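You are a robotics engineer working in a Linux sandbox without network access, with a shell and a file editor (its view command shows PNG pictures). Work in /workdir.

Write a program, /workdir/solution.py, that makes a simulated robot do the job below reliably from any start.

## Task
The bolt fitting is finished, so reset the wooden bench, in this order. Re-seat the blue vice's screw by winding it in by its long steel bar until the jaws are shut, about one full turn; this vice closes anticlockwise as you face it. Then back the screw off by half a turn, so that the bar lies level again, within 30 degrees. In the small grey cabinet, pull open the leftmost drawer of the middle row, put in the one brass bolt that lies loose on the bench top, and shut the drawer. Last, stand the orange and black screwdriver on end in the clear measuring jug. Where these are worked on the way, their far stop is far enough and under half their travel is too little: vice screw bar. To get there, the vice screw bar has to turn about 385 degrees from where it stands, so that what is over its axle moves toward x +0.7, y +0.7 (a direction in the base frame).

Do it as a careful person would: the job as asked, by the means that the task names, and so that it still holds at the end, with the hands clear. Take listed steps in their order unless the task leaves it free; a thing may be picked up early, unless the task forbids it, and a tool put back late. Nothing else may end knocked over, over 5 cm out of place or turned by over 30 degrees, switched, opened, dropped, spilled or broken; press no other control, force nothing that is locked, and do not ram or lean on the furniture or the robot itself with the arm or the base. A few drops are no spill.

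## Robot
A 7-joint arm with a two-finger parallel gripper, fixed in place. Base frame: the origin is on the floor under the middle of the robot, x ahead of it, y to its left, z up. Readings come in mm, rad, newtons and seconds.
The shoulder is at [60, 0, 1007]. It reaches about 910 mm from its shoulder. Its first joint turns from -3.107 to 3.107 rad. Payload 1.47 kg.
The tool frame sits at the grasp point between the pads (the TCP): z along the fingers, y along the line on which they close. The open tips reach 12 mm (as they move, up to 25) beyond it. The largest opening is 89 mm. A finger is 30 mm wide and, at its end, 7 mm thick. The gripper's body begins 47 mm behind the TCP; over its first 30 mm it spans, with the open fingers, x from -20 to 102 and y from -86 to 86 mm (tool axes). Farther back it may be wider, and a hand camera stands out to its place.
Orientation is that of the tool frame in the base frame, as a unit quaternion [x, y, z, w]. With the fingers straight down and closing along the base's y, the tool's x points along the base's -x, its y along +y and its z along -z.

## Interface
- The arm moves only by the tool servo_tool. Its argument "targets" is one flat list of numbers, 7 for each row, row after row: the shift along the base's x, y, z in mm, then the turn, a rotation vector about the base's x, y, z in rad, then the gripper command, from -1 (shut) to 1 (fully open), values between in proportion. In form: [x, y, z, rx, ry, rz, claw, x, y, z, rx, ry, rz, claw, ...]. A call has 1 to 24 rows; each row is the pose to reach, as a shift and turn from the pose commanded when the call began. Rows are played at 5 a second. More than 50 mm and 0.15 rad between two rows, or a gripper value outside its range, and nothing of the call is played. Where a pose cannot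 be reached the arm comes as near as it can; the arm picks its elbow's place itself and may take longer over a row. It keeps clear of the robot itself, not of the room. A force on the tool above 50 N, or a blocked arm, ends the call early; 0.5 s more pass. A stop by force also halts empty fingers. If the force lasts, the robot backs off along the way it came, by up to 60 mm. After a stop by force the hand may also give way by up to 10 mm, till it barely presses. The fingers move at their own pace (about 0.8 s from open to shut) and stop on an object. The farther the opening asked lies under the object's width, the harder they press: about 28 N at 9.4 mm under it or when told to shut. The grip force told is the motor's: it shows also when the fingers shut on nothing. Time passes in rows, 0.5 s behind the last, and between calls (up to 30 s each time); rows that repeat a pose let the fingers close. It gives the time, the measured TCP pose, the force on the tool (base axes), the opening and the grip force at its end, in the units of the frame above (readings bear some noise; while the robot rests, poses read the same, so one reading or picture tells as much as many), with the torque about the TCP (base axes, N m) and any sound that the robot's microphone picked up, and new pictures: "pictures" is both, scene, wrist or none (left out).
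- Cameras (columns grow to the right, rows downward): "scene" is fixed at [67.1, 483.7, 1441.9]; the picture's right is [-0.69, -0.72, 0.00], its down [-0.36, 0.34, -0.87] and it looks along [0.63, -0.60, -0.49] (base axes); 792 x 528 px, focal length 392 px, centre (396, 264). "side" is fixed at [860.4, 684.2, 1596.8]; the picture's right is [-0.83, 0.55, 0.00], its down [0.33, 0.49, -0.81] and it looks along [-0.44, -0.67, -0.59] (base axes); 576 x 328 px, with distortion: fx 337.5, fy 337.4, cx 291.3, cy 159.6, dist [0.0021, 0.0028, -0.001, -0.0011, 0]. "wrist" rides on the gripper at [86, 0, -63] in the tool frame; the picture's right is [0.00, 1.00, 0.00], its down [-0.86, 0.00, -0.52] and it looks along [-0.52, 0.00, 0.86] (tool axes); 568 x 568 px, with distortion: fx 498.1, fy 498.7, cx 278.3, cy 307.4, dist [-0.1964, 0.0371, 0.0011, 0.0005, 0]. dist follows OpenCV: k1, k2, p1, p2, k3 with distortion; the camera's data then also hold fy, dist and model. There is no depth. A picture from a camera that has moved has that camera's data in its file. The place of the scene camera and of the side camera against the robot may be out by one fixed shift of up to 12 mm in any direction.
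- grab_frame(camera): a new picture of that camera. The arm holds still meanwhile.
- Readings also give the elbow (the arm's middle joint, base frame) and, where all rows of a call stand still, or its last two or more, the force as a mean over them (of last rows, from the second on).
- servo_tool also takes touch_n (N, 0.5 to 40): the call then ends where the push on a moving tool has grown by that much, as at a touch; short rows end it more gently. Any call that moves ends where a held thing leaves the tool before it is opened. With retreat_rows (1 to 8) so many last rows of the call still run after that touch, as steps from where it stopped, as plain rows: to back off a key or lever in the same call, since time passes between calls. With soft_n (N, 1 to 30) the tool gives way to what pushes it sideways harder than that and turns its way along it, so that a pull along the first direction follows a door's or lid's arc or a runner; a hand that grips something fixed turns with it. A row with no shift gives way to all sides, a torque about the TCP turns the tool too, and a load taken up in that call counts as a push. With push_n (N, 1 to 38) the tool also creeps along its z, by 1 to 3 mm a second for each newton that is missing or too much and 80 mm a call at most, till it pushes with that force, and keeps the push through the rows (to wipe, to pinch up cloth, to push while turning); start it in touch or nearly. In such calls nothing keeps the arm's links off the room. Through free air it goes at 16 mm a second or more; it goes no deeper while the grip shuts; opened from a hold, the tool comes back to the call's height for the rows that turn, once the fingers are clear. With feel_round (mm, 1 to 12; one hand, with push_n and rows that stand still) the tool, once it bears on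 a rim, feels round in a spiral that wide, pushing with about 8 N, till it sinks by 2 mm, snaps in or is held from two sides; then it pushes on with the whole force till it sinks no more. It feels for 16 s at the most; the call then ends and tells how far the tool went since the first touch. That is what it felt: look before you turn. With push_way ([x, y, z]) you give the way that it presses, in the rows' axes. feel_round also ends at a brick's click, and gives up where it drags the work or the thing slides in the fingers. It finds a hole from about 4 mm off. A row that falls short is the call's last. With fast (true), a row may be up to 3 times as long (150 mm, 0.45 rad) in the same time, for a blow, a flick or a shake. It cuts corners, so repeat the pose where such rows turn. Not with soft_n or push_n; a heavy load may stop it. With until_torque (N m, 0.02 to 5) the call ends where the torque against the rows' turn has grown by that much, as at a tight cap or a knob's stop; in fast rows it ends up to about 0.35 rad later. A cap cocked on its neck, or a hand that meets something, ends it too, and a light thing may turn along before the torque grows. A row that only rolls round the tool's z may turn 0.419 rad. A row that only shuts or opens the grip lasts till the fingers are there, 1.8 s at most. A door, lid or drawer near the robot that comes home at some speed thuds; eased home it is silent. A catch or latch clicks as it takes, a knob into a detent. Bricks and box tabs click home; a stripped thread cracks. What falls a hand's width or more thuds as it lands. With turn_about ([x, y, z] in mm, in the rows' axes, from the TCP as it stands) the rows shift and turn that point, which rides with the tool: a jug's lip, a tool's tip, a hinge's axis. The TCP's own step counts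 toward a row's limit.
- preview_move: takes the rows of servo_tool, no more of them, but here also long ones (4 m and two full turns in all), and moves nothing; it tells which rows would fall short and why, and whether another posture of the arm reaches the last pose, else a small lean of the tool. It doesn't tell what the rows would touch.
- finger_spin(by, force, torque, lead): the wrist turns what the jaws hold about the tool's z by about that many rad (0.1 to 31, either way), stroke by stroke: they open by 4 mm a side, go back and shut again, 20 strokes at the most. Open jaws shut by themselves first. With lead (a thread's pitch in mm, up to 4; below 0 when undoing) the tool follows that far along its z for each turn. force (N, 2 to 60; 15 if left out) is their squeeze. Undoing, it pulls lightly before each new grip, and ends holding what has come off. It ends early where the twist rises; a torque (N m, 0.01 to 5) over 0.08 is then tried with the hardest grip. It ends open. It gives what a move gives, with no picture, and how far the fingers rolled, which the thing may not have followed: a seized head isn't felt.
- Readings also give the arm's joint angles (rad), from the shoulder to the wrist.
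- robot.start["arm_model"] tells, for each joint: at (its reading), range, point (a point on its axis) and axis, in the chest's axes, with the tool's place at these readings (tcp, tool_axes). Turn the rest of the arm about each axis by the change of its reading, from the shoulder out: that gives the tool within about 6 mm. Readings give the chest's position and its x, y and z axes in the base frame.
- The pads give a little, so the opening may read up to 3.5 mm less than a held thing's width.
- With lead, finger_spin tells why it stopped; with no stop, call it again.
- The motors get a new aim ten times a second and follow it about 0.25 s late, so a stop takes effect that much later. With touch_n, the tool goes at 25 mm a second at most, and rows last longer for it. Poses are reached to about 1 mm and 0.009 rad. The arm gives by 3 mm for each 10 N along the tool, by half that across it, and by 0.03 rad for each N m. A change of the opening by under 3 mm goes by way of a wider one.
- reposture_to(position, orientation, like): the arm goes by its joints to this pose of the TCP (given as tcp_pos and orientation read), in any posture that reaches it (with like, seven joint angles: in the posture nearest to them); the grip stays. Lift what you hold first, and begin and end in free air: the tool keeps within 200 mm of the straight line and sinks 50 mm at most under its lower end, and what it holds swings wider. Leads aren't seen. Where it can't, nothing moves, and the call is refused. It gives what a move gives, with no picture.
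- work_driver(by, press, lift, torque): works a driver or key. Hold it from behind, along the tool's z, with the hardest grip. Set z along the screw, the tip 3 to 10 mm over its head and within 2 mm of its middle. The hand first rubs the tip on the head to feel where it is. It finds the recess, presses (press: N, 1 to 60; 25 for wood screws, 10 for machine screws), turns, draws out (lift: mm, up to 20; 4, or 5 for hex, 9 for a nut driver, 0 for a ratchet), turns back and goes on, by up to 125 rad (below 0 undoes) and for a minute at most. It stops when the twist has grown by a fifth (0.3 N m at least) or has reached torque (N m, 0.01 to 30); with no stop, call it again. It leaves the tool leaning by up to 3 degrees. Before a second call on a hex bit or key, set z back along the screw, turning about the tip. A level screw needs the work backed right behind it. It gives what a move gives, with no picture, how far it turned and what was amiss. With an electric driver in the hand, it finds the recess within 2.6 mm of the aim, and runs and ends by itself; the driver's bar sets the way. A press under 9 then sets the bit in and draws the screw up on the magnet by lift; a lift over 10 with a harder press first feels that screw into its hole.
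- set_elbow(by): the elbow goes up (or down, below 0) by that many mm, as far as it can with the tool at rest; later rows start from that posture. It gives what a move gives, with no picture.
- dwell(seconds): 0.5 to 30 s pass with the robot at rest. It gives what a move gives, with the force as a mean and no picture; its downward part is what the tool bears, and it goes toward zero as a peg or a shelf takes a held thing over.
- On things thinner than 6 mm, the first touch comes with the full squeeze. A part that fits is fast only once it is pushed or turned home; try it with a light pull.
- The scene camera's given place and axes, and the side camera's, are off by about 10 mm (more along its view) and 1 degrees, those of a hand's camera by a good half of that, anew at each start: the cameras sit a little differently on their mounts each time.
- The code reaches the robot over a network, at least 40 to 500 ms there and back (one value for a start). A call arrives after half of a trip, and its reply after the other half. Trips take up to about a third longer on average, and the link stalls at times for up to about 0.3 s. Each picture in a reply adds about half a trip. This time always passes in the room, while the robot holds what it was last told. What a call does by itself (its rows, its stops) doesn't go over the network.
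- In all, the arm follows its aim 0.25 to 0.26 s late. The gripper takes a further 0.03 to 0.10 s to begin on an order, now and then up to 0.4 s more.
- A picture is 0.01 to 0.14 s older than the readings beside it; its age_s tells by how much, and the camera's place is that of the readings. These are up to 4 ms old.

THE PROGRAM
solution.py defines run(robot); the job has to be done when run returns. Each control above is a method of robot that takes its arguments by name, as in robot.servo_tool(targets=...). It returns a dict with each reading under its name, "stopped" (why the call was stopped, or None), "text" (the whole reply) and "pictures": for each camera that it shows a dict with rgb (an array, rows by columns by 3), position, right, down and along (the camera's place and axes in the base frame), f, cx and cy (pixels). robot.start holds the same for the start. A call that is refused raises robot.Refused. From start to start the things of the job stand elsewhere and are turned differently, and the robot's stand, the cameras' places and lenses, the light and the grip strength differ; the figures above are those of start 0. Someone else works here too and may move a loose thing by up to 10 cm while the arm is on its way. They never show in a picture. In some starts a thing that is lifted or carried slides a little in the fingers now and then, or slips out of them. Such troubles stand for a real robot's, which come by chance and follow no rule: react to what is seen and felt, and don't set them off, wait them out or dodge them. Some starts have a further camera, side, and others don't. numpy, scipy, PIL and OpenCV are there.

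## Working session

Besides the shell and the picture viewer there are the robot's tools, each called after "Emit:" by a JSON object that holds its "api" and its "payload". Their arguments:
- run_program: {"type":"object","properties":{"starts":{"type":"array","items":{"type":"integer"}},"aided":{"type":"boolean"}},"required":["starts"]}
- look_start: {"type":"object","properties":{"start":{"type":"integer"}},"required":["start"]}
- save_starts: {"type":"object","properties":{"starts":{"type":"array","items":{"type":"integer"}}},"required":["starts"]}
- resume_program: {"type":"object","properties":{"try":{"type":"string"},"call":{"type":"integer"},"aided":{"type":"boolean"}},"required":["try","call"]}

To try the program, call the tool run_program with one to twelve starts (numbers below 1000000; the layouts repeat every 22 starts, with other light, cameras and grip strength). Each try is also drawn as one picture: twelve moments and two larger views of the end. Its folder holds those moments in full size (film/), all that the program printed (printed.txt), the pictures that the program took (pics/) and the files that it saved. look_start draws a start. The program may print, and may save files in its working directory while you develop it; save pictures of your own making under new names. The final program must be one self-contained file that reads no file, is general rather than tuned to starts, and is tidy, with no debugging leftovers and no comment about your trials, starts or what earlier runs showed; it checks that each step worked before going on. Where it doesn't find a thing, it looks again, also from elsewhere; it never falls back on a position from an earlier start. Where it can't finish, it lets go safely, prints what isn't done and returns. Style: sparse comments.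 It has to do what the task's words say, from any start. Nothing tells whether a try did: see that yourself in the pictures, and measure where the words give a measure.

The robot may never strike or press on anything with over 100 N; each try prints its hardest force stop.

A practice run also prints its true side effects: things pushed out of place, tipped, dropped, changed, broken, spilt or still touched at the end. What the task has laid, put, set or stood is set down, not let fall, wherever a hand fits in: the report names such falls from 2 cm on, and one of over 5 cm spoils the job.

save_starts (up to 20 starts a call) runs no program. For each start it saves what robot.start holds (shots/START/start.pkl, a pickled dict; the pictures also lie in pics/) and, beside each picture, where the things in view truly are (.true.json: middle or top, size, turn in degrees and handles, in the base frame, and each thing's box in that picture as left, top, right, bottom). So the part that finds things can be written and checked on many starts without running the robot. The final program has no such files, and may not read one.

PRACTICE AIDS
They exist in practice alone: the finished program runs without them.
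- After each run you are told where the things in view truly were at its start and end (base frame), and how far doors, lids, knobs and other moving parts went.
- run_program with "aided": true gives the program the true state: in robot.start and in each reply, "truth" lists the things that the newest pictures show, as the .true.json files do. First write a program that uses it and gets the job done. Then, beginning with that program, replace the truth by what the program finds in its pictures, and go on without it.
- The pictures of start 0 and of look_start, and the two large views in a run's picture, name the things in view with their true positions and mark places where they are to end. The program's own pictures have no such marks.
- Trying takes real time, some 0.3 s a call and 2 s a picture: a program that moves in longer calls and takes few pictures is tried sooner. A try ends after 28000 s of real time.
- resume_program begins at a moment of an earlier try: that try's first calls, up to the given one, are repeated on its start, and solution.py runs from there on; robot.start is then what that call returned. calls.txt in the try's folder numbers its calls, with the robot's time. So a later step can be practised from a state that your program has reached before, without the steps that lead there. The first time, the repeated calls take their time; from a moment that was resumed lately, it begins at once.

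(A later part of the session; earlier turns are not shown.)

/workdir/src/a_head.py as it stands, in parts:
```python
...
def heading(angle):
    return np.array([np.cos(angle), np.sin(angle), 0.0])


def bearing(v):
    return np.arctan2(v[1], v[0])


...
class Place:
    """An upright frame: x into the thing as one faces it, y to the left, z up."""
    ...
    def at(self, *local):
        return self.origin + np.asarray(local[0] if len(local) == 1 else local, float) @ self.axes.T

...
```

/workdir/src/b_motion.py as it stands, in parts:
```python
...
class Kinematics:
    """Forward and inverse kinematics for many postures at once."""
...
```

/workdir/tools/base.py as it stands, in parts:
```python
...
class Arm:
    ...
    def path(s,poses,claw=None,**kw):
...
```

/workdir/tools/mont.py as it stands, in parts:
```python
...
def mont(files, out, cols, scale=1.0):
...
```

```bash
cd /workdir; cat src/b_motion.py
```

```text
# ---------------------------------------------------------------- room model

class Box:
    def __init__(self, place, low, high):
        self.place = place
        self.middle, self.half = (np.add(low, high)) / 2, np.subtract(high, low) / 2

    def distance(self, points):
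        d = np.abs(self.place.local(points) - self.middle) - self.half
        return np.linalg.norm(np.maximum(d, 0), axis=-1) + np.minimum(d.max(axis=-1), 0)


class Cloud:
    def __init__(self, points, radius):
        self.tree, self.radius = cKDTree(points), radius

    def distance(self, points):
        return np.minimum(self.tree.query(points, distance_upper_bound=170)[0], 170) - self.radius


class Cone:
    """An upright tapered vessel, solid or as its wall alone."""

    def __init__(self, foot, low_radius, high_radius, height, hollow=False):
        self.foot, self.hollow = foot, hollow
        self.start, self.side = np.array([low_radius, 0.0]), np.array([high_radius - low_radius, height])

    def distance(self, points):
        d = points - self.foot
        flat = np.stack([np.hypot(d[..., 0], d[..., 1]), d[..., 2]], -1) - self.start
        share = np.clip(flat @ self.side / (self.side @ self.side), 0, 1)
        off = flat - share[..., None] * self.side
        wall = np.linalg.norm(off, axis=-1)
        if self.hollow:
            return wall
        return np.where(off[..., 0] < 0, np.maximum(flat[..., 1] - self.side[1], -wall), wall)


class Room:
    """Named obstacles. Fingers and held things may come down to the bench, the rest stays over its clutter."""
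    CLUTTER = 30.0

    def __init__(self):
        self.things = {}
        self.bench = None

    def clearance(self, centres, radii, low_ok, without=(), extra=()):
        gap = np.full(centres.shape[:-1], 200.0)
        for thing in [t for name, t in self.things.items() if name not in without] + list(extra):
            gap = np.minimum(gap, thing.distance(centres) - radii)
        if self.bench is not None:
            lowered = centres - UP * np.where(low_ok, -12.0, self.CLUTTER)[:, None]
            gap = np.minimum(gap, self.bench.distance(lowered) - radii)
        return gap.min(axis=-1)


# ---------------------------------------------------------------- the robot's shape and kinematics

MAX_OPENING = 89.0
MAST = np.array([-100.0, 170.0])
CAMERA_AT = np.array([86.0, 0.0, -63.0])
CAMERA_AXES = axes_from([-0.5167, 0.0, 0.8562], np.array([0.0, 1.0, 0.0]))


def tip_reach(opening):
    """How far the fingertips reach beyond the TCP."""
    return np.sqrt(55.0 ** 2 - (opening / 2 - 8.2) ** 2) - 30.0


def hand_spheres(opening, load=()):
    """Rows of x, y, z, radius and whether the sphere may come down to the bench, in the tool frame."""
    h, tip = opening / 2, tip_reach(opening)
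    rows = [(0, 0, -170, 45, 0), (0, 0, -210, 45, 0), (0, 0, -247, 55, 0), (0, 0, -77, 30, 0),
            (92, 0, -73, 21, 0), (65, 0, -100, 9, 0), (-38, 0, -95, 18, 0), (-38, 0, -120, 18, 0)]
    for s in (-1, 1):
        rows += [(0, s * 24, -77, 30, 0), (0, s * 18, -110, 36, 0), (0, s * 16, -140, 37, 0),
                 (0, s * (41 + 0.78 * h), -48 - 0.45 * h, 12, 0), (0, s * (24 + 0.9 * h), -39 - 0.3 * h, 12, 1),
                 (0, s * (h + 8), tip - 50, 12, 1)]
        for x in (-10, 10):
            rows += [(x, s * (h + 4), tip - 5, 5, 1), (x * 0.8, s * (h + 7), tip - 18, 7, 1),
                     (x * 0.8, s * (h + 7), tip - 34, 7, 1)]
    return np.array(rows + [(*row, 1) for row in load], float)


def hand_clearance(room, pos, rot, hand, **options):
    centres = pos[..., None, :] + np.einsum("...ij,kj->...ki", rot, hand[:, :3])
    return room.clearance(centres, hand[:, 3], hand[:, 4] > 0, **options)


class Kinematics:
    """Forward and inverse kinematics for many postures at once."""

    def __init__(self, start):
        model = start["arm_model"]
        origin, axes = np.array(start["chest position"], float), np.array(start["chest axes"], float).T
        self.zero, self.limits = np.array(model["at"]), np.array(model["range"])
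        self.points = np.array(model["point"]) @ axes.T + origin
        self.axes = unit(np.array(model["axis"]) @ axes.T)
        self.tcp, self.tool = axes @ model["tcp"] + origin, axes @ np.array(model["tool_axes"]).T
        self.skew = np.cross(self.axes[:, None, :], np.eye(3)).transpose(0, 2, 1)
        self.shoulder = self.points[1]
        self.low, self.high = self.limits[:, 0] + 0.1, self.limits[:, 1] - 0.1
        self.low[3], self.high[3] = 0.42, 2.95

    def forward(self, q):
        rot, shift = np.tile(np.eye(3), (len(q), 1, 1)), np.zeros((len(q), 3))
        points, axes = np.empty((len(q), 7, 3)), np.empty((len(q), 7, 3))
        for i, (k, d) in enumerate(zip(self.skew, (q - self.zero).T[..., None, None])):
            points[:, i], axes[:, i] = rot @ self.points[i] + shift, rot @ self.axes[i]
            rot = rot @ (np.eye(3) + np.sin(d) * k + (1 - np.cos(d)) * (k @ k))
            shift = points[:, i] - rot @ self.points[i]
        return rot @ self.tcp + shift, rot @ self.tool, points, axes

    def solve(self, pos, rot, q, steps, swivel=None):
        """Damped least squares; with swivel, the spare freedom goes to that third joint angle and off the limits."""
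        for step in range(steps + 1):
            p, r, points, axes = self.forward(q)
            error = np.hstack([(pos - p) / 300, Rotation.from_matrix(rot @ r.transpose(0, 2, 1)).as_rotvec()])
            if step == steps:
                return q, 300 * np.linalg.norm(error, axis=1)
            jac = np.concatenate([np.cross(axes, p[:, None] - points) / 300, axes], axis=2)
            inverse = jac @ np.linalg.inv(jac.transpose(0, 2, 1) @ jac + 1e-3 * np.eye(6))
            wish = np.zeros_like(q)
            if swivel is not None and step < steps - 6:
                wish = 0.8 * (np.maximum(self.low + 0.5 - q, 0) - np.maximum(q - self.high + 0.5, 0))
                wish[:, 2] += 0.3 * (swivel - q[:, 2])
            change = wish + np.einsum("nij,nj->ni", inverse, error - np.einsum("nij,ni->nj", jac, wish))
            change *= np.minimum(1, 0.5 / (np.abs(change).max(axis=1, keepdims=True) + 1e-9))
            q = np.clip(q + change, self.low, self.high)

    def strain(self, q):
        near = np.maximum(self.low + 0.4 - q, 0) + np.maximum(q - self.high + 0.4, 0)
        leaning_back = np.maximum(-0.5 - q[:, 1], 0)
        return 12 * (near ** 2).sum(axis=1) + 0.25 * q[:, 2] ** 2 + 0.08 * q[:, 4] ** 2 + 3 * leaning_back ** 2

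    def clearance(self, q, room, hand, **options):
        """Least gap of hand and arm to the room, and to the robot's own column, upper arm and mast."""
        pos, rot, p, a = self.forward(q)
        links = [(p[:, 4] + s * a[:, 5], 55) for s in (-40, 40)] + [(p[:, 4] - s * a[:, 4], 58) for s in (90, 180, 270)]
        links += [(p[:, 3] + s * a[:, 3], 62) for s in (-45, 45)] + [(p[:, 2], 65)]
        centres = np.concatenate([pos[:, None] + np.einsum("nij,kj->nki", rot, hand[:, :3]),
                                  np.stack([c for c, _ in links], 1)], 1)
        radii = np.r_[hand[:, 3], [r for _, r in links]]
        gap = room.clearance(centres, radii, np.r_[hand[:, 4] > 0, np.zeros(len(links), bool)], **options)
        mast = np.linalg.norm(centres[..., :2] - MAST, axis=-1) - 30 - np.clip(centres[..., 2] - 1380, 0, 100)
        gap = np.minimum(gap, (mast - radii).min(axis=1))
        outer = len(hand) + 2
        for end in (p[:, 2], np.broadcast_to(self.shoulder - UP * 300, pos.shape)):
            d, span = centres[:, :outer] - self.shoulder, (end - self.shoulder)[:, None]
            share = np.clip((d * span).sum(-1) / (span * span).sum(-1), 0, 1)
            off = np.linalg.norm(d - share[..., None] * span, axis=-1)
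            gap = np.minimum(gap, (off - 85 - radii[:outer]).min(axis=1))
        return gap


# ---------------------------------------------------------------- moving

class Option:
    """One way to do something: a run of tool poses, how much it is disliked, and notes for its user."""

    def __init__(self, poses, cost, hand, **notes):
        self.poses, self.cost, self.hand = poses, cost, hand
        self.__dict__.update(notes)


class Arm:
    def __init__(self, robot, room):
        self.robot, self.room = robot, room
        self.kin = Kinematics(robot.start)
        self.random = np.random.default_rng(0)
        self.opening = min(float(robot.start["width"]), MAX_OPENING)
        self.load = ()
        self.take(robot.start)

    def take(self, reply, aim=None):
        self.reply, self.stopped = reply, reply["stopped"]
        self.pos, self.rot = np.array(reply["tcp_pos"], float), Rotation.from_quat(reply["orientation"]).as_matrix()
        self.q, self.width = np.array(reply["joint angles"], float), float(reply["width"])
        self.force = np.array(reply["ft_force"], float)
        self.arrived = aim is not None and not self.stopped and np.linalg.norm(aim[0] - self.pos) < 5 \
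            and Rotation.from_matrix(aim[1] @ self.rot.T).magnitude() < 0.05
        self.aim = aim if self.arrived else (self.pos, self.rot)

    @property
    def hand(self):
        return hand_spheres(max(self.width, 0.0), self.load)

    @property
    def tip(self):
        return self.pos + self.rot[:, 2] * tip_reach(self.width)

    def follow(self, poses, **options):
        """Plays the poses as rows; tells whether the last one was reached."""
        claw = float(np.clip(2 * self.opening / MAX_OPENING - 1, -1, 1))
        for first in range(0, len(poses), 24):
            part, (p0, r0) = poses[first:first + 24], self.aim
            rows = [[*(p - p0), *Rotation.from_matrix(r @ r0.T).as_rotvec(), claw] for p, r in part]
            self.take(self.robot.servo_tool(targets=[float(v) for row in rows for v in row], **options), part[-1])
            if self.stopped:
                break
        return self.arrived

    def line(self, pos, rot=None, step=35.0, swing=0.12, **options):
        end = (np.asarray(pos, float), self.aim[1] if rot is None else rot)
        return self.follow(between(self.aim, end, step, swing), **options)

    def shift(self, by, **options):
        return self.line(self.aim[0] + by, **options)

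    def grip(self, opening):
        self.opening = opening
        self.follow([self.aim])

    def choose(self, options, margin=6.0, batch=24, most=144, **room_options):
        """The cheapest options that the arm can follow without touching anything, with a posture for each."""
        kept = []
        for option in options:
            path = option.poses[:1]
            for pose in option.poses[1:]:
                path += between(path[-1], pose, 45.0, 0.3)
            option.path = np.array([p for p, _ in path]), np.array([r for _, r in path])
            option.gap = hand_clearance(self.room, *option.path, option.hand, **room_options).min()
            if option.gap >= margin:
                option.total = option.cost + 0.06 * max(0.0, 25 - option.gap)
                kept.append(option)
        kept = sorted(kept, key=lambda o: o.total)[:most]
        found = []
        for first in range(0, len(kept), batch):
            if found and kept[first].total + 0.4 > found[0].total:
                break
            found = sorted(found + self.postures(kept[first:first + batch], room_options), key=lambda o: o.total)
        return found

    def postures(self, options, room_options):
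        kin, count = self.kin, max(len(o.path[0]) for o in options)
        seeds = [(s, q5, q6, q7) for s, q5, q6 in ((0, 0, 1.3), (0, 0, -0.6), (0, 1.5, 1.2), (0, -1.5, 1.2),
                                                   (0.8, 0, 1.0), (-0.8, 0, 1.0)) for q7 in (-1.8, 1.8)]
        owner = np.repeat(np.arange(len(options)), len(seeds) + 1)
        index = [np.minimum(np.arange(count), len(o.path[0]) - 1) for o in options]
        pos, rot = (np.array([o.path[part][i] for o, i in zip(options, index)])[owner] for part in (0, 1))
        q = []
        for option in options:
            facing = bearing(option.path[0][0] - 150 * option.path[1][0][:, 2] - kin.shoulder)
            q += [self.q] + [(facing - s, 0.2, s, 1.5, q5, q6, q7) for s, q5, q6, q7 in seeds]
        q = np.clip(np.array(q, float), kin.low, kin.high)
        q, miss = kin.solve(pos[:, 0], rot[:, 0], q, 36, swivel=q[:, 2].copy())
        first, strain, alive = q.copy(), kin.strain(q), miss < 2
        trail = [first]
        for k in range(1, count):
            if alive.any():
                q[alive], miss[alive] = kin.solve(pos[alive, k], rot[alive, k], q[alive], 4)
            alive &= (miss < 2) & (np.abs(q - trail[-1]).max(axis=1) < 0.9)
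            strain = np.maximum(strain, kin.strain(q))
            trail.append(q.copy())
        trail, found = np.array(trail), []
        cost = strain + 0.07 * np.abs(first - self.q).sum(axis=1)
        for n, option in enumerate(options):
            for i in sorted(np.flatnonzero(alive & (owner == n)), key=cost.__getitem__):
                gap = kin.clearance(trail[:len(option.path[0]), i], self.room, option.hand, **room_options).min()
                if gap >= min(option.gap, 15) - 3:
                    option.q, option.total = first[i], option.total + cost[i]
                    found.append(option)
                    break
        return found

    def routes(self, goal, **room_options):
        """Clear joint paths to goal, best first: the straight one, then ones by way of a further posture."""
        kin, hand, start = self.kin, self.hand, self.q
        ends = kin.clearance(np.array([start, goal]), self.room, hand, **room_options)
        share = np.linspace(0, 1, 25)[1:, None]
        needed = np.minimum(22, np.minimum(ends[0] - 3 + 120 * share, ends[1] - 3 + 120 * (1 - share))[:, 0])
        for count, spread in ((1, 0.0), (120, 0.3), (300, 0.6)):
            blend = self.random.uniform(0.2, 0.8, (count, 1)) if spread else 0.5
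            via = start + blend * (goal - start) + spread * self.random.normal(size=(count, 7))
            via = np.clip(via, kin.limits[:, 0] + 0.02, kin.limits[:, 1] - 0.02)
            half = 2 * share[:12]
            paths = np.concatenate([start + half * (via - start)[:, None], via[:, None] + half * (goal - via)[:, None]], 1)
            gaps = kin.clearance(paths.reshape(-1, 7), self.room, hand, **room_options).reshape(count, -1)
            cost = np.linalg.norm(via - start, axis=1) + np.linalg.norm(goal - via, axis=1)
            cost += 0.004 * np.maximum(50 - gaps, 0).sum(axis=1)
            if len(self.load):
                tcp = kin.forward(paths.reshape(-1, 7))[0]
                over = self.room.bench.distance(tcp * [1, 1, 0] + UP * self.room.bench.place.origin[2])
                cost += (0.0002 * tcp[:, 2] + 0.01 * over).reshape(count, -1).sum(axis=1)
            for i in [i for i in np.argsort(cost) if (gaps[i] >= needed).all()][:2]:
                yield np.vstack([start, paths[i]]), spread > 0

    def hops(self, path, bent):
        """Splits a joint path into moves along which the tool stays near a straight line."""
        tcp, stops, here = self.kin.forward(path)[0], [], 0
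        while here < len(path) - 1:
            last = len(path) // 2 if bent and here < len(path) // 2 else len(path) - 1
            for there in range(last, here, -1):
                part = tcp[here:there + 1]
                bulge = np.linalg.norm(part - np.linspace(part[0], part[-1], len(part)), axis=1).max()
                if bulge < 80 and part[:, 2].min() > min(part[0, 2], part[-1, 2]) - 25:
                    break
            stops.append(path[there])
            here = there
        return stops

    def travel(self, option, **room_options):
        """Goes through free air to the option's first pose, in its posture."""
        for _ in range(3):
            for path, bent in self.routes(option.q, **room_options):
                stops, moved = self.hops(path, bent), False
                poses = list(zip(*self.kin.forward(np.array(stops))[:2]))[:-1] + [option.poses[0]]
                try:
                    for q, (pos, rot) in zip(stops, poses):
                        self.take(self.robot.reposture_to(
                            position=[float(v) for v in pos], like=[float(v) for v in q],
                            orientation=[float(v) for v in Rotation.from_matrix(rot).as_quat()]), (pos, rot))
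                        moved = True
                        if self.stopped:
                            raise Trouble("the arm was stopped on its way: " + self.stopped)
                    return True
                except self.robot.Refused:
                    if moved:
                        break
            else:
                break
        return False

    def reach(self, options, what, margin=6.0, **room_options):
        """Goes to the start of the best of these options and returns it."""
        for option in self.choose(options, margin, **room_options)[:4]:
            if self.travel(option):
                return option
        raise Trouble("no clear way to " + what)


def camera_pose(eye, target, roll=0.0):
    """The tool pose that aims the hand camera; roll 0 has the camera on the side away from the robot."""
    along = unit(target - eye)
    outward = unit(target * [1, 1, 0])
    down = turn(along, roll) @ unit(np.cross(along, np.cross(-UP - outward, along)))
    rot = np.column_stack([np.cross(down, along), down, along]) @ CAMERA_AXES.T
    return eye - rot @ CAMERA_AT, rot
```

```bash
cd /workdir; cat tools/collect.py; cat tools/ortho.py; cat tools/mont.py; cat tools/base.py
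```

```text
import pickle, time
def run(robot):
    room=Room(); arm=Arm(robot,room); log=[]; out=[]
    th={t['name']:t for t in robot.start['truth'] if not (t['name']=='brass bolt' and t['centre'][2]>900)}
    v=th['vice screw bar']; Bn=Place([*v['pivot'][:2],840],bearing(v['axis']))
    def snap(tag):
        r=robot.grab_frame(camera='wrist'); log.append((tag,r['pictures']['wrist'],arm.pos,arm.rot,arm.width,r['truth']))
    def look(tag,cands):
        t=time.time()
        try: o=arm.reach([Option([camera_pose(e,g,r)],c,arm.hand) for e,g,r,c in cands],tag,margin=20)
        except Trouble as e: print(tag,e); return
        out.append(str((tag,round(o.cost,2),round(o.total,2),o.q.round(1),arm.reply['clock'],round(time.time()-t,1)))); snap(tag)
    sh=arm.kin.shoulder*[1,1,0]
    for az in (80,45,10,-25,-60,-95):
        h=heading(np.radians(az))
        look('ring1',[(sh+h*r+UP*1470,sh+h*(r+140)+UP*1170,0,abs(r-390)/100) for r in (390,420,340)])
    mid=Bn.at(280,-200,120); az=bearing(mid-sh)
    for d,roll,z in ((-45,-60,1480),(0,0,1530),(45,60,1480),(0,-80,1420)):
        look('ring2',[(sh+heading(az+np.radians(d*k))*400+UP*z,mid,roll*m,2-k-m) for k in (1,.7) for m in (1,.7)])
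    room.bench=Box(Bn,(58,-1700,-300),(760,120,0))
    room.things['cab']=Box(Bn,(417,-720,0),(600,-322,295)); room.things['vice']=Box(Bn,(-35,-85,-40),(170,85,110))
    room.things['lamp']=Cloud(Bn.at([[390,-82,390],[410,-82,430]]),70)
    j=th['measuring jug']; J=np.array([*j['centre'][:2],840.])-heading(np.radians(j['yaw']))*16
    room.things['jug']=Cone(J,50,75,145)
    def around(tg,yaw,el,dist):
        return [(tg+dist*(-heading(yaw+np.radians(da))*np.cos(np.radians(el+de))+UP*np.sin(np.radians(el+de))),tg,r,abs(da)/30+abs(de)/15+abs(r)/60) for da in (0,20,-20,40,-40) for de in (0,-12,12) for r in (0,40,-40)]
    look('vice',around(Bn.at(20,0,60),Bn.yaw,62,330)); look('vice',around(Bn.at(0,0,60),Bn.yaw,22,300))
    look('cab',around(Bn.at(432,-400,150),Bn.yaw+.5,25,400)); look('cab',around(Bn.at(432,-374,150),Bn.yaw,20,280))
    look('jug',around(J+UP*60,bearing(J),70,350)); look('jug',around(J+UP*60,bearing(J)+.7,40,330))
    for n,tag in (('brass bolt','bolt'),('cross screwdriver','sd')):
        c=np.array(th[n]['centre'],float) if n in th else Bn.at(196,-219,4)
        look(tag,around(c,bearing(c),80,300))
    pickle.dump((th,log,robot.start['pictures']),open('data.pkl','wb'))
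    open('out.txt','w').write('\n'.join(out))
import sys; sys.path.insert(0,'/workdir/tools')
from base import *; from mont import mont
import json,glob
def truth(i):
    th={}
    for f in sorted(glob.glob(f'/workdir/shots/{i}/pics/*.true.json')):
        for t in json.load(open(f))['things']:
            if t['name']=='brass bolt' and t['centre'][2]>900: continue
            th[t['name']]=t
    v=th['vice screw bar']; a=unit(v['axis']); l=np.cross(UP,a); o=np.array(v['pivot'],float); o[2]=0
    return th,a,l,o
def plane(pic,o,u,v,ur,vr,res,grid=None):
    U,V=np.meshgrid(np.arange(*ur,res),np.arange(*vr,res))
    uv=project(pic,o+U[...,None]*u+V[...,None]*v).astype(np.float32)
    im=cv2.remap(np.ascontiguousarray(pic['rgb'][...,::-1]),uv[...,0],uv[...,1],cv2.INTER_CUBIC)
    if grid:
        for g in range(int(np.ceil(ur[0]/grid))*grid,int(ur[1]),grid):
            x=int(round((g-ur[0])/res)); im[::4,min(x,im.shape[1]-1)]=(0,255,0); cv2.putText(im,str(g),(x+2,12),0,.4,(0,255,255))
        for g in range(int(np.ceil(vr[0]/grid))*grid,int(vr[1]),grid):
            y=int(round((g-vr[0])/res)); im[min(y,im.shape[0]-1),::4]=(0,255,0); cv2.putText(im,str(g),(2,y-2),0,.4,(0,255,255))
    return im
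import sys, cv2, numpy as np
def mont(files, out, cols, scale=1.0):
    ims=[cv2.imread(f) if isinstance(f,str) else f for f in files]
    ims=[cv2.resize(i,None,fx=scale,fy=scale,interpolation=cv2.INTER_AREA if scale<1 else cv2.INTER_CUBIC) for i in ims]
    h=max(i.shape[0] for i in ims); w=max(i.shape[1] for i in ims)
    rows=(len(ims)+cols-1)//cols
    M=np.zeros((rows*h,cols*w,3),np.uint8)
    for k,i in enumerate(ims):
        r,c=divmod(k,cols); M[r*h:r*h+i.shape[0],c*w:c*w+i.shape[1]]=i
    cv2.imwrite(out,M)
if __name__=='__main__':
    mont(sys.argv[4:],sys.argv[1],int(sys.argv[2]),float(sys.argv[3]))
import numpy as np, cv2, pickle
from scipy.spatial.transform import Rotation as Rot
UP=np.array([0,0,1.])
def unit(v): v=np.asarray(v,float); return v/np.linalg.norm(v)
def frame(z,x):
    z=unit(z); x=np.asarray(x,float); x=unit(x-z*(x@z)); return np.column_stack([x,np.cross(z,x),z])
class Arm:
    def __init__(s,robot):
        s.r=robot; s.last=robot.start; s.claw=float(np.clip(s.last['width']/44.5-1,-1,1)); s.log=[]
    @property
    def p(s): return np.array(s.last['tcp_pos'],float)
    @property
    def R(s): return Rot.from_quat(s.last['orientation']).as_matrix()
    def show(s,tag=''):
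        l=s.last; print(tag,'t',l['clock'],'p',l['tcp_pos'],'F',l['ft_force'],'T',l['torque'],'w',l['width'],'g',l['gripper_force'],'q',l['joint angles'],'STOP' if l['stopped'] else '',l['stopped'] or '')
    def path(s,poses,claw=None,**kw):
        if claw is not None: s.claw=claw
        for k in range(0,len(poses),24):
            p0,R0=s.p,s.R; rows=[]
            for p,R in poses[k:k+24]:
                rows+=list(p-p0)+list(Rot.from_matrix(R@R0.T).as_rotvec())+[s.claw]
            s.last=s.r.servo_tool(targets=[float(x) for x in rows],**kw)
            if s.last['stopped']: break
        return s.last
    def go(s,p,R=None,claw=None,step=40,turn=0.12,**kw):
        p=np.asarray(p,float); R=s.R if R is None else R; p0,R0=s.p,s.R
        w=Rot.from_matrix(R@R0.T).as_rotvec()
        n=int(max(1,np.ceil(np.linalg.norm(p-p0)/step),np.ceil(np.linalg.norm(w)/turn)))
        return s.path([(p0+(p-p0)*k/n,Rot.from_rotvec(w*k/n).as_matrix()@R0) for k in range(1,n+1)],claw,**kw)
    def grip(s,claw): return s.path([(s.p,s.R)],claw)
    def snap(s,tag,cam='wrist'):
        r=s.r.grab_frame(camera=cam); pic=r['pictures'][cam]
        s.log.append((tag,pic,s.p,s.R,s.last['width'])); pickle.dump(s.log,open('log.pkl','wb')); return pic
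CAMP=np.array([86,0,-63.]); CAMZ=unit([-0.5167,0,0.8562]); CAMD=unit([-0.8562,0,-0.5167])
def look_pose(eye,target,down):
    z=unit(np.asarray(target)-eye); d=np.asarray(down,float); d=unit(d-z*(d@z))
    R=np.column_stack([np.cross(d,z),d,z])@np.column_stack([[0,1,0],CAMD,CAMZ]).T
    return eye-R@CAMP,R
def bench(robot):
    th={t['name']:t for t in robot.start['truth']}
    v=th['vice screw bar']; a=unit(v['axis']); l=np.cross(UP,a); o=np.array(v['pivot'],float); o[2]=0
    return th,a,l,(lambda x,y,z:o+a*x+l*y+UP*z)
class Kin:
    def __init__(s,start):
        m=start['arm_model']; s.q0=np.array(m['at']); s.lim=np.array(m['range'])
        c=np.array(start['chest position'],float); C=np.array(start['chest axes'],float).T
        s.pt=np.array(m['point'])@C.T+c; s.ax=np.array(m['axis'])@C.T; s.ax/=np.linalg.norm(s.ax,axis=1)[:,None]
        s.tcp=C@np.array(m['tcp'])+c; s.R0=C@np.array(m['tool_axes']).T
        s.K=[np.array([[0,-a[2],a[1]],[a[2],0,-a[0]],[-a[1],a[0],0]]) for a in s.ax]; s.K2=[k@k for k in s.K]
    def fk(s,q):
        R=np.eye(3); t=np.zeros(3); P=np.zeros((7,3)); Ax=np.zeros((7,3))
        for i in range(7):
            P[i]=R@s.pt[i]+t; Ax[i]=R@s.ax[i]; d=q[i]-s.q0[i]
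            Ri=np.eye(3)+np.sin(d)*s.K[i]+(1-np.cos(d))*s.K2[i]
            R=R@Ri; t=P[i]-R@s.pt[i]
        return R@s.tcp+t,R@s.R0,P,Ax
    def ik(s,p,R,q,rest=None,iters=60):
        q=np.array(q,float)
        for it in range(iters):
            p1,R1,P,Ax=s.fk(q)
            e=np.r_[(p-p1)/300,Rot.from_matrix(R@R1.T).as_rotvec()]
            J=np.vstack([np.cross(Ax,p1-P).T/300,Ax.T])
            Ji=J.T@np.linalg.inv(J@J.T+2e-3*np.eye(6))
            dq=Ji@e
            if rest is not None and it<iters-15: dq+=(np.eye(7)-Ji@J)@((rest-q)*[.1,.1,.3,0,.3,.1,.05])
            m=np.abs(dq).max()
            q=np.clip(q+dq*min(1,0.4/max(m,1e-9)),s.lim[:,0]+.03,s.lim[:,1]-.03)
            if m<1e-4: break
        return q,np.linalg.norm(e)*300
def project(pic,P):
    P=np.asarray(P,float); d=P-pic['position']; z=d@pic['along']; x=d@pic['right']/z; y=d@pic['down']/z
    if 'dist' in pic:
        k1,k2,p1,p2,k3=pic['dist']; r2=x*x+y*y; g=1+r2*(k1+r2*(k2+r2*k3))
        x,y=x*g+2*p1*x*y+p2*(r2+2*x*x),y*g+p1*(r2+2*y*y)+2*p2*x*y
    return np.stack([pic['cx']+pic['f']*x,pic['cy']+pic.get('fy',pic['f'])*y],-1)
def repose(A,K,p,R):
    az=np.arctan2(p[1],p[0]-60); rest=np.array([az,0.3,0,1.3,0,1.5,0]); best=None
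    for q5,q7 in ((0,0),(0,2),(0,-2),(1.5,0),(-1.5,0),(2.5,0),(-2.5,0)):
        q,e=K.ik(p,R,rest+[0,0,0,0,q5,0,q7],rest)
        c=e*10+np.abs(q-rest)@[1,1,1,0,.5,.5,.3]
        if best is None or c<best[0]: best=(c,q,e)
    print('ik',best[1].round(2),round(best[2],1))
    A.last=A.r.reposture_to(position=[float(x) for x in p],orientation=[float(x) for x in Rot.from_matrix(R).as_quat()],like=[float(x) for x in best[1]])
def now(A,name):
    r=A.r.grab_frame(camera='scene')
    return [t.get('now',t.get('centre')) for t in r['truth'] if t['name']==name]
```

```bash
cd /workdir; ls runs/012_start26 runs/012_start26/film | head -50; cat runs/012_start26/out.txt; echo; cat runs/012_start26/printed.txt | cut -c1-300; cut -c1-260 runs/012_start26/calls.txt | head -24
```

```text
runs/012_start26:
calls.txt
data.pkl
film
film.png
out.txt
pics
printed.txt
solution.py

runs/012_start26/film:
00_0s.png
01_7s.png
02_20s.png
03_25s.png
04_30s.png
05_36s.png
06_48s.png
07_54s.png
08_59s.png
09_65s.png
10_77s.png
11_77s.png
('ring1', 0.0, np.float64(0.56), array([ 1. , -0.7, -0.1,  2. , -0.2,  0.9,  0.2]), 7.2, 6.5)
('ring1', 0.0, np.float64(0.85), array([ 0.3, -0.7, -0. ,  2. , -0.1,  0.9,  0.1]), 19.5, 11.2)
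('ring1', 0.0, np.float64(0.24), array([-0.2, -0.7, -0.1,  2. , -0.2,  0.9,  0.1]), 23.6, 3.8)
('ring1', 0.0, np.float64(0.64), array([-0.1, -0.9, -0.4,  1.9, -0.8,  1.1,  0.5]), 27.0, 3.9)
('ring2', 0, np.float64(0.79), array([-1.3,  0.4,  0. ,  0.9,  1.4,  2.3, -1.8]), 35.6, 5.6)
('ring2', 0, np.float64(0.54), array([-0.2, -0.6,  0.1,  1.7,  0.1,  1. , -0.1]), 39.3, 3.4)
('ring2', 0, np.float64(0.72), array([ 1.2,  0.4, -0. ,  0.9, -1.4,  2.3,  1.8]), 43.4, 4.5)
('ring2', 0, np.float64(0.72), array([-0.3, -0.3, -0.2,  1.5,  0.7,  1.5, -1.9]), 49.5, 5.8)
('vice', 0.0, np.float64(0.59), array([ 0.8,  0.2, -0. ,  1.7, -1. ,  1. ,  1.1]), 55.0, 5.8)
('vice', 0.0, np.float64(0.39), array([ 1.1,  0.7, -0. ,  1.7, -1.6,  1.6,  1.7]), 57.0, 2.0)
('cab', 1.33, np.float64(1.98), array([ 0.3, -0.3, -0. ,  2.6, -2. ,  1.3,  2. ]), 60.2, 3.7)
('cab', 0.0, np.float64(0.67), array([-0.1,  0. , -0. ,  2.6, -2.6,  1.3,  2.6]), 62.2, 2.5)
('jug', 0.0, np.float64(0.5), array([-0.1, -0.1, -0. ,  2.1,  0. ,  0.2, -0. ]), 67.2, 4.8)
('jug', 0.0, np.float64(0.51), array([-0.8,  0.5,  0.1,  2. , -1.3, -1.1,  1. ]), 70.8, 2.9)
('bolt', 0.0, np.float64(0.38), array([-0. , -0.2,  0. ,  2.4,  0. ,  0.2, -0. ]), 75.2, 4.0)
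('sd', 0.0, np.float64(0.03), array([-0.2, -0.2, -0. ,  2.3,  0. ,  0.3, -0.1]), 76.9, 1.7)
ring1 no clear way to ring1
ring1 the arm was stopped on its way: the force on the tool passed its limit at 50 N (the readings are from after the stop); the commanded pose is now the measured one
1 7.2 s reposture_to
2 7.2 s grab_frame
3 13.9 s reposture_to
4 18.3 s reposture_to
5 19.5 s reposture_to
6 19.6 s grab_frame
7 21.8 s reposture_to
8 23.6 s reposture_to
9 23.7 s grab_frame
10 25.1 s reposture_to
11 27.0 s reposture_to
12 27.1 s grab_frame
13 29.1 s reposture_to
14 30.2 s reposture_to
15 34.3 s reposture_to
16 35.6 s reposture_to
17 35.7 s grab_frame
18 38.5 s reposture_to
19 39.3 s reposture_to
20 39.4 s grab_frame
21 42.3 s reposture_to
22 43.4 s reposture_to
23 43.5 s grab_frame
24 47.9 s reposture_to
```

View /workdir/runs/012_start26/film.png

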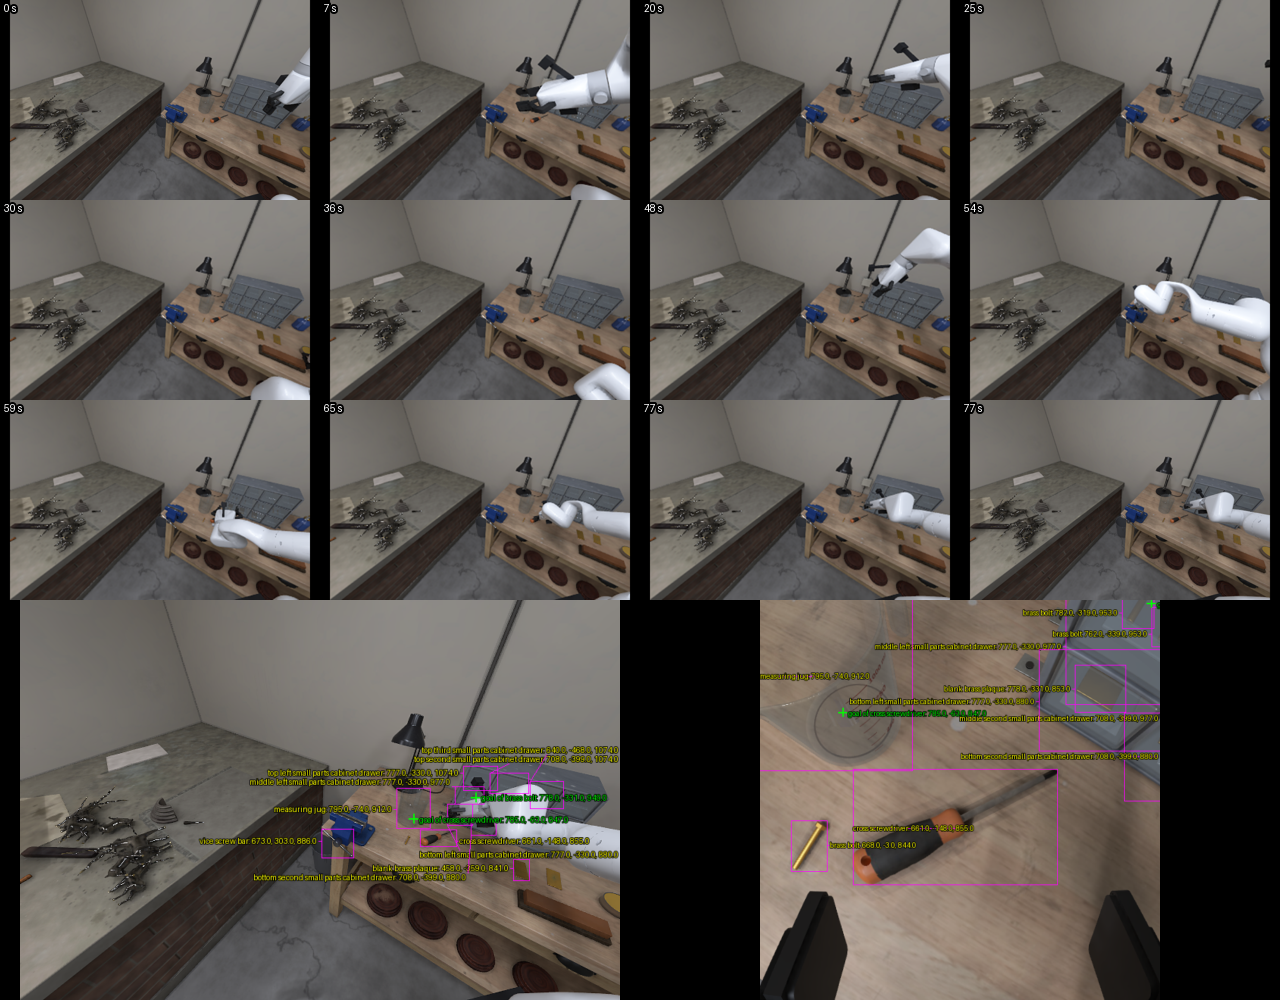

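```bash
cd /workdir; cat > tools/dat.py <<'E'
import sys; sys.path.insert(0,'/workdir/tools')
import pickle, glob, numpy as np, cv2
from mont import mont
def load(s):
    f=sorted(glob.glob(f'/workdir/runs/01[12]_start{s}/data.pkl'))[-1]
    return pickle.load(open(f,'rb'))
def bgr(p): return np.ascontiguousarray(p['rgb'][...,::-1])
STARTS=[23,26,6,10,14,39,20,19,33,9]
E
python -c "
import sys; sys.path.insert(0,'tools')
from dat import *
th,log,sp=load(26)
for l in log: print(l[0],l[2].round(),l[3][:,2].round(2),np.round(l[1]['position']))
mont([bgr(l[1]) for l in log],'view/m1.png',4,0.55)
"; for s in 14 19 20 33; do cut -c1-100 runs/012_start$s/printed.txt; done
```

```text
ring1 [ 338.  281. 1364.] [ 0.61  0.56 -0.56] [ 336.  276. 1471.]
ring1 [ 448.   69. 1364.] [ 0.82  0.14 -0.55] [ 444.   67. 1470.]
ring1 [ 416. -168. 1364.] [ 0.76 -0.33 -0.56] [ 413. -165. 1471.]
ring1 [ 256. -342. 1364.] [ 0.44 -0.7  -0.56] [ 256. -337. 1471.]
ring2 [ 371. -300. 1385.] [ 0.61  0.72 -0.34] [ 321. -303. 1480.]
ring2 [ 466.  -29. 1423.] [ 0.84 -0.06 -0.54] [ 458.  -28. 1531.]
ring2 [ 410.  254. 1385.] [ 0.5  -0.8  -0.34] [ 362.  262. 1480.]
ring2 [ 502.  -71. 1332.] [ 0.56  0.47 -0.68] [ 458.  -28. 1421.]
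vice [ 583.  351. 1092.] [ 0.77 -0.23 -0.59] [ 588.  388. 1191.]
vice [524. 413. 947.] [ 0.9  -0.42  0.04] [ 486.  488. 1013.]
cab [ 533.  -65. 1082.] [ 0.72 -0.7   0.06] [ 506.    4. 1159.]
cab [ 586. -157. 1015.] [ 0.8  -0.58  0.17] [ 539.  -92. 1086.]
jug [ 660.  -53. 1122.] [ 0.78 -0.06 -0.63] [ 664.  -54. 1230.]
jug [ 609. -165. 1020.] [ 0.91  0.36 -0.19] [ 577. -211. 1112.]
bolt [ 592.   -3. 1034.] [ 0.66 -0.   -0.75] [ 615.   -3. 1139.]
sd [ 588. -132. 1046.] [ 0.64 -0.14 -0.75] [ 610. -137. 1150.]
ring1 no clear way to ring1
ring1 the arm was stopped on its way: the force on the tool passed its limit at 50 N (the readings a
ring2 the arm was stopped on its way: the force on the tool passed its limit at 64 N (the readings a
ring1 no clear way to ring1
ring1 the arm was stopped on its way: the force on the tool passed its limit at 50 N (the readings a
ring1 no clear way to ring1
ring2 the arm was stopped on its way: the force on the tool passed its limit at 50 N (the readings a
ring1 no clear way to ring1
ring1 the arm was stopped on its way: the force on the tool passed its limit at 59 N (the readings a
```

View /workdir/view/m1.png

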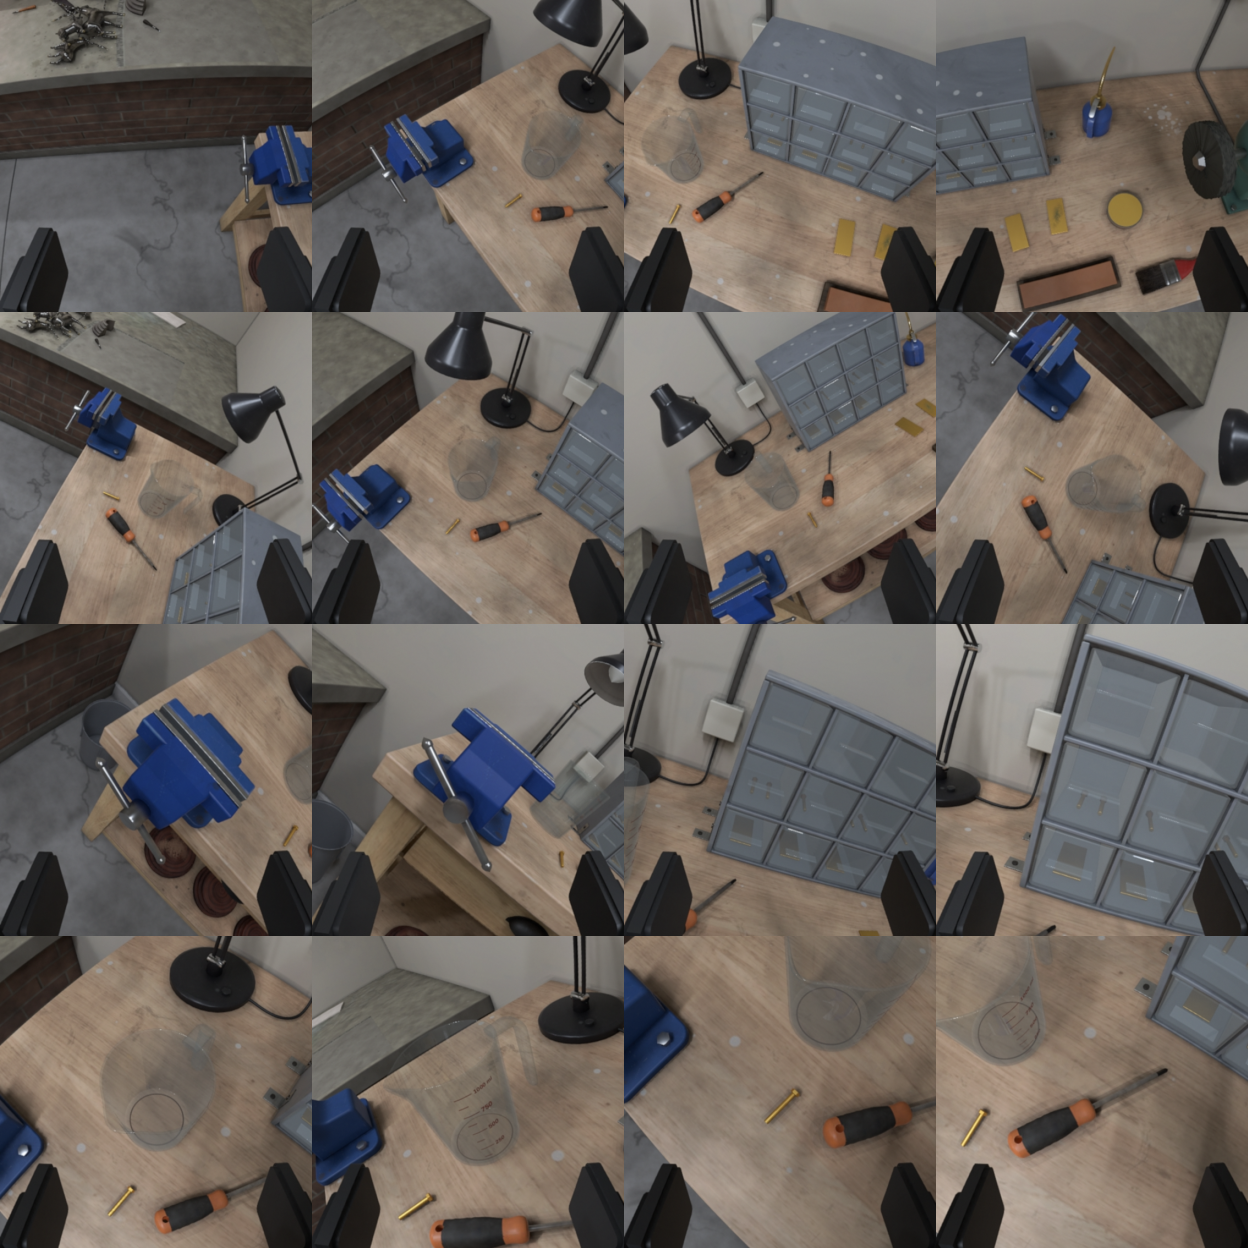

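```bash
cd /workdir; cat > tools/env.py <<'E'
import sys; sys.path.insert(0,'/workdir/tools')
import glob, pickle, json, time
exec(''.join(open(f).read() for f in sorted(glob.glob('/workdir/src/*.py'))))
np.set_printoptions(precision=2,suppress=True,linewidth=170)
from mont import mont
def start_of(i): return pickle.load(open(f'/workdir/shots/{i}/start.pkl','rb'))
def truth(i):
    th={}
    for f in sorted(glob.glob(f'/workdir/shots/{i}/pics/*.true.json')):
        for t in json.load(open(f))['things']:
            if t['name']=='brass bolt' and t['centre'][2]>900: continue
            th[t['name']]=t
    return th
def bench_of(th):
    v=th['vice screw bar']; return Place([*v['pivot'][:2],840],bearing(v['axis']))
def jug_of(th):
    j=th['measuring jug']; return np.array([*j['centre'][:2],840.])-heading(np.radians(j['yaw']))*16
E
python -c "
exec(open('tools/env.py').read())
for i in range(22):
    s=start_of(i); th=truth(i); B=bench_of(th); sh=np.array([60,0,0])
    f=lambda p:(round(np.degrees(bearing(p-sh))),round(np.hypot(*(p-sh)[:2])))
    print(i,np.round(s['tcp_pos']),np.round(s['joint angles'],1),'cz',round(s['chest position'][2]),'vice',f(B.at(0,0,0)),'drw',f(B.at(422,-374,0)),'jug',f(jug_of(th)),'scene',np.round(s['pictures']['scene']['position']))
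s=start_of(26); K=Kinematics(s); print(K.points.round(), K.limits.T)
"; python tools/mont.py view/m1.png 2 1.1 shots/0/pics/000_side.png shots/17/pics/000_side.png shots/20/pics/000_side.png shots/1/pics/000_side.png
```

```text
0 [ 296.  123. 1300.] [ 1.1 -0.4 -0.3  1.4 -0.2  2.2 -2.4] cz 1007 vice (28, 625) drw (-25, 646) jug (-5, 657) scene [  67.  484. 1442.]
1 [ 291.  134. 1312.] [ 1.  -0.4 -0.3  1.3 -0.1  2.2 -2.5] cz 1007 vice (42, 360) drw (-11, 703) jug (-1, 753) scene [  74. -494. 1605.]
2 [ 318.   33. 1324.] [ 1.4 -0.5 -0.6  1.2 -0.4  2.3 -2.5] cz 1007 vice (28, 625) drw (-25, 646) jug (-5, 657) scene [  74.  494. 1604.]
3 [ 287. -266. 1222.] [-0.5 -0.3 -0.2  1.6 -0.1  1.8  2.4] cz 1007 vice (24, 643) drw (-26, 694) jug (-8, 696) scene [  63.  634. 1598.]
4 [ 315.  -61. 1284.] [-0.7 -0.5  0.3  1.5  0.1  2.1  2.7] cz 1007 vice (25, 689) drw (-22, 712) jug (-5, 726) scene [ 234.  485. 1438.]
5 [ 391.  -17. 1244.] [ 1.9 -0.9 -0.7  1.4 -0.8  2.3 -2.3] cz 1007 vice (28, 625) drw (-25, 646) jug (-5, 657) scene [ 240.  641. 1439.]
6 [ 380.  -96. 1255.] [-1.8 -0.6  0.8  1.4  0.5  2.1  2.3] cz 1007 vice (25, 689) drw (-22, 712) jug (4, 675) scene [  72. -494. 1601.]
7 [ 306.  -96. 1277.] [-0.7 -0.5  0.2  1.5  0.1  2.1  2.6] cz 1007 vice (22, 596) drw (-30, 679) jug (-11, 667) scene [  72.  492. 1442.]
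8 [ 277. -277. 1255.] [-0.9 -0.2 -0.   1.4 -0.   1.9  2.2] cz 1007 vice (26, 578) drw (-29, 632) jug (-9, 625) scene [  62.  481. 1441.]
9 [ 430.  -80. 1222.] [-2.  -0.7  0.9  1.5  0.6  2.1  2.3] cz 1007 vice (24, 643) drw (-26, 694) jug (-8, 696) scene [ 218.  626. 1444.]
10 [ 390.   30. 1222.] [ 1.5 -0.7 -0.7  1.6 -0.5  2.  -2.5] cz 1007 vice (28, 625) drw (-25, 646) jug (-5, 657) scene [ 219.  629. 1439.]
11 [ 391.   18. 1261.] [ 1.5 -0.6 -0.8  1.4 -0.5  2.1 -2.6] cz 1007 vice (25, 689) drw (-22, 712) jug (-5, 726) scene [ 233.  484. 1598.]
12 [ 347. -182. 1259.] [-0.6 -0.3  0.1  1.4  0.   2.   2.6] cz 1007 vice (28, 625) drw (-25, 646) jug (-5, 657) scene [ 222.  628. 1440.]
13 [ 390.  -39. 1261.] [ 1.8 -0.9 -0.7  1.4 -0.8  2.4 -2.4] cz 1007 vice (28, 625) drw (-25, 646) jug (-5, 657) scene [  71.  489. 1442.]
14 [ 318.  -40. 1289.] [ 1.2 -0.6 -0.6  1.4 -0.4  2.2 -2.7] cz 1007 vice (32, 613) drw (-23, 600) jug (-2, 618) scene [  54.  481. 1596.]
15 [ 232. -221. 1292.] [-0.9 -0.4  0.   1.4  0.   2.1  2.2] cz 1007 vice (25, 689) drw (-22, 712) jug (-5, 726) scene [  56.  629. 1600.]
16 [ 308.  -89. 1309.] [-0.6 -0.4  0.2  1.3  0.1  2.2  2.7] cz 1007 vice (32, 613) drw (-23, 600) jug (-2, 618) scene [ 406.  481. 1437.]
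17 [ 153. -281. 1309.] [-1.1 -0.3 -0.1  1.2 -0.   2.2  1.9] cz 1007 vice (-17, 607) drw (-71, 634) jug (-51, 640) scene [ 398.  627. 1602.]
18 [ 310.  -82. 1307.] [-0.7 -0.4  0.2  1.3  0.1  2.2  2.7] cz 1007 vice (24, 643) drw (-26, 694) jug (-8, 696) scene [ 411.  481. 1439.]
19 [ 313.   68. 1281.] [ 1.4 -0.6 -0.5  1.5 -0.3  2.2 -2.4] cz 1007 vice (32, 613) drw (-23, 600) jug (-2, 618) scene [  71.  637. 1445.]
20 [ 306.  265. 1249.] [ 0.8 -0.2  0.   1.4  0.   1.9 -2.3] cz 1007 vice (80, 700) drw (30, 626) jug (49, 673) scene [ 390.  644. 1591.]
21 [ 310.  -80. 1316.] [-0.7 -0.4  0.2  1.3  0.1  2.2  2.7] cz 1007 vice (24, 643) drw (-26, 694) jug (-8, 696) scene [  62.  631. 1441.]
[[  60.   -0. 1007.]
 [  60.   -0. 1007.]
 [  -6. -164. 1241.]
 [  33. -141. 1268.]
 [ 251.  -65. 1533.]
 [ 251.  -65. 1533.]
 [ 319.  -30. 1436.]] [[-3.05 -2.02 -3.05 -0.05 -3.05 -1.66 -3.05]
 [ 3.05  2.06  3.05  3.16  3.05  3.11  3.05]]
```

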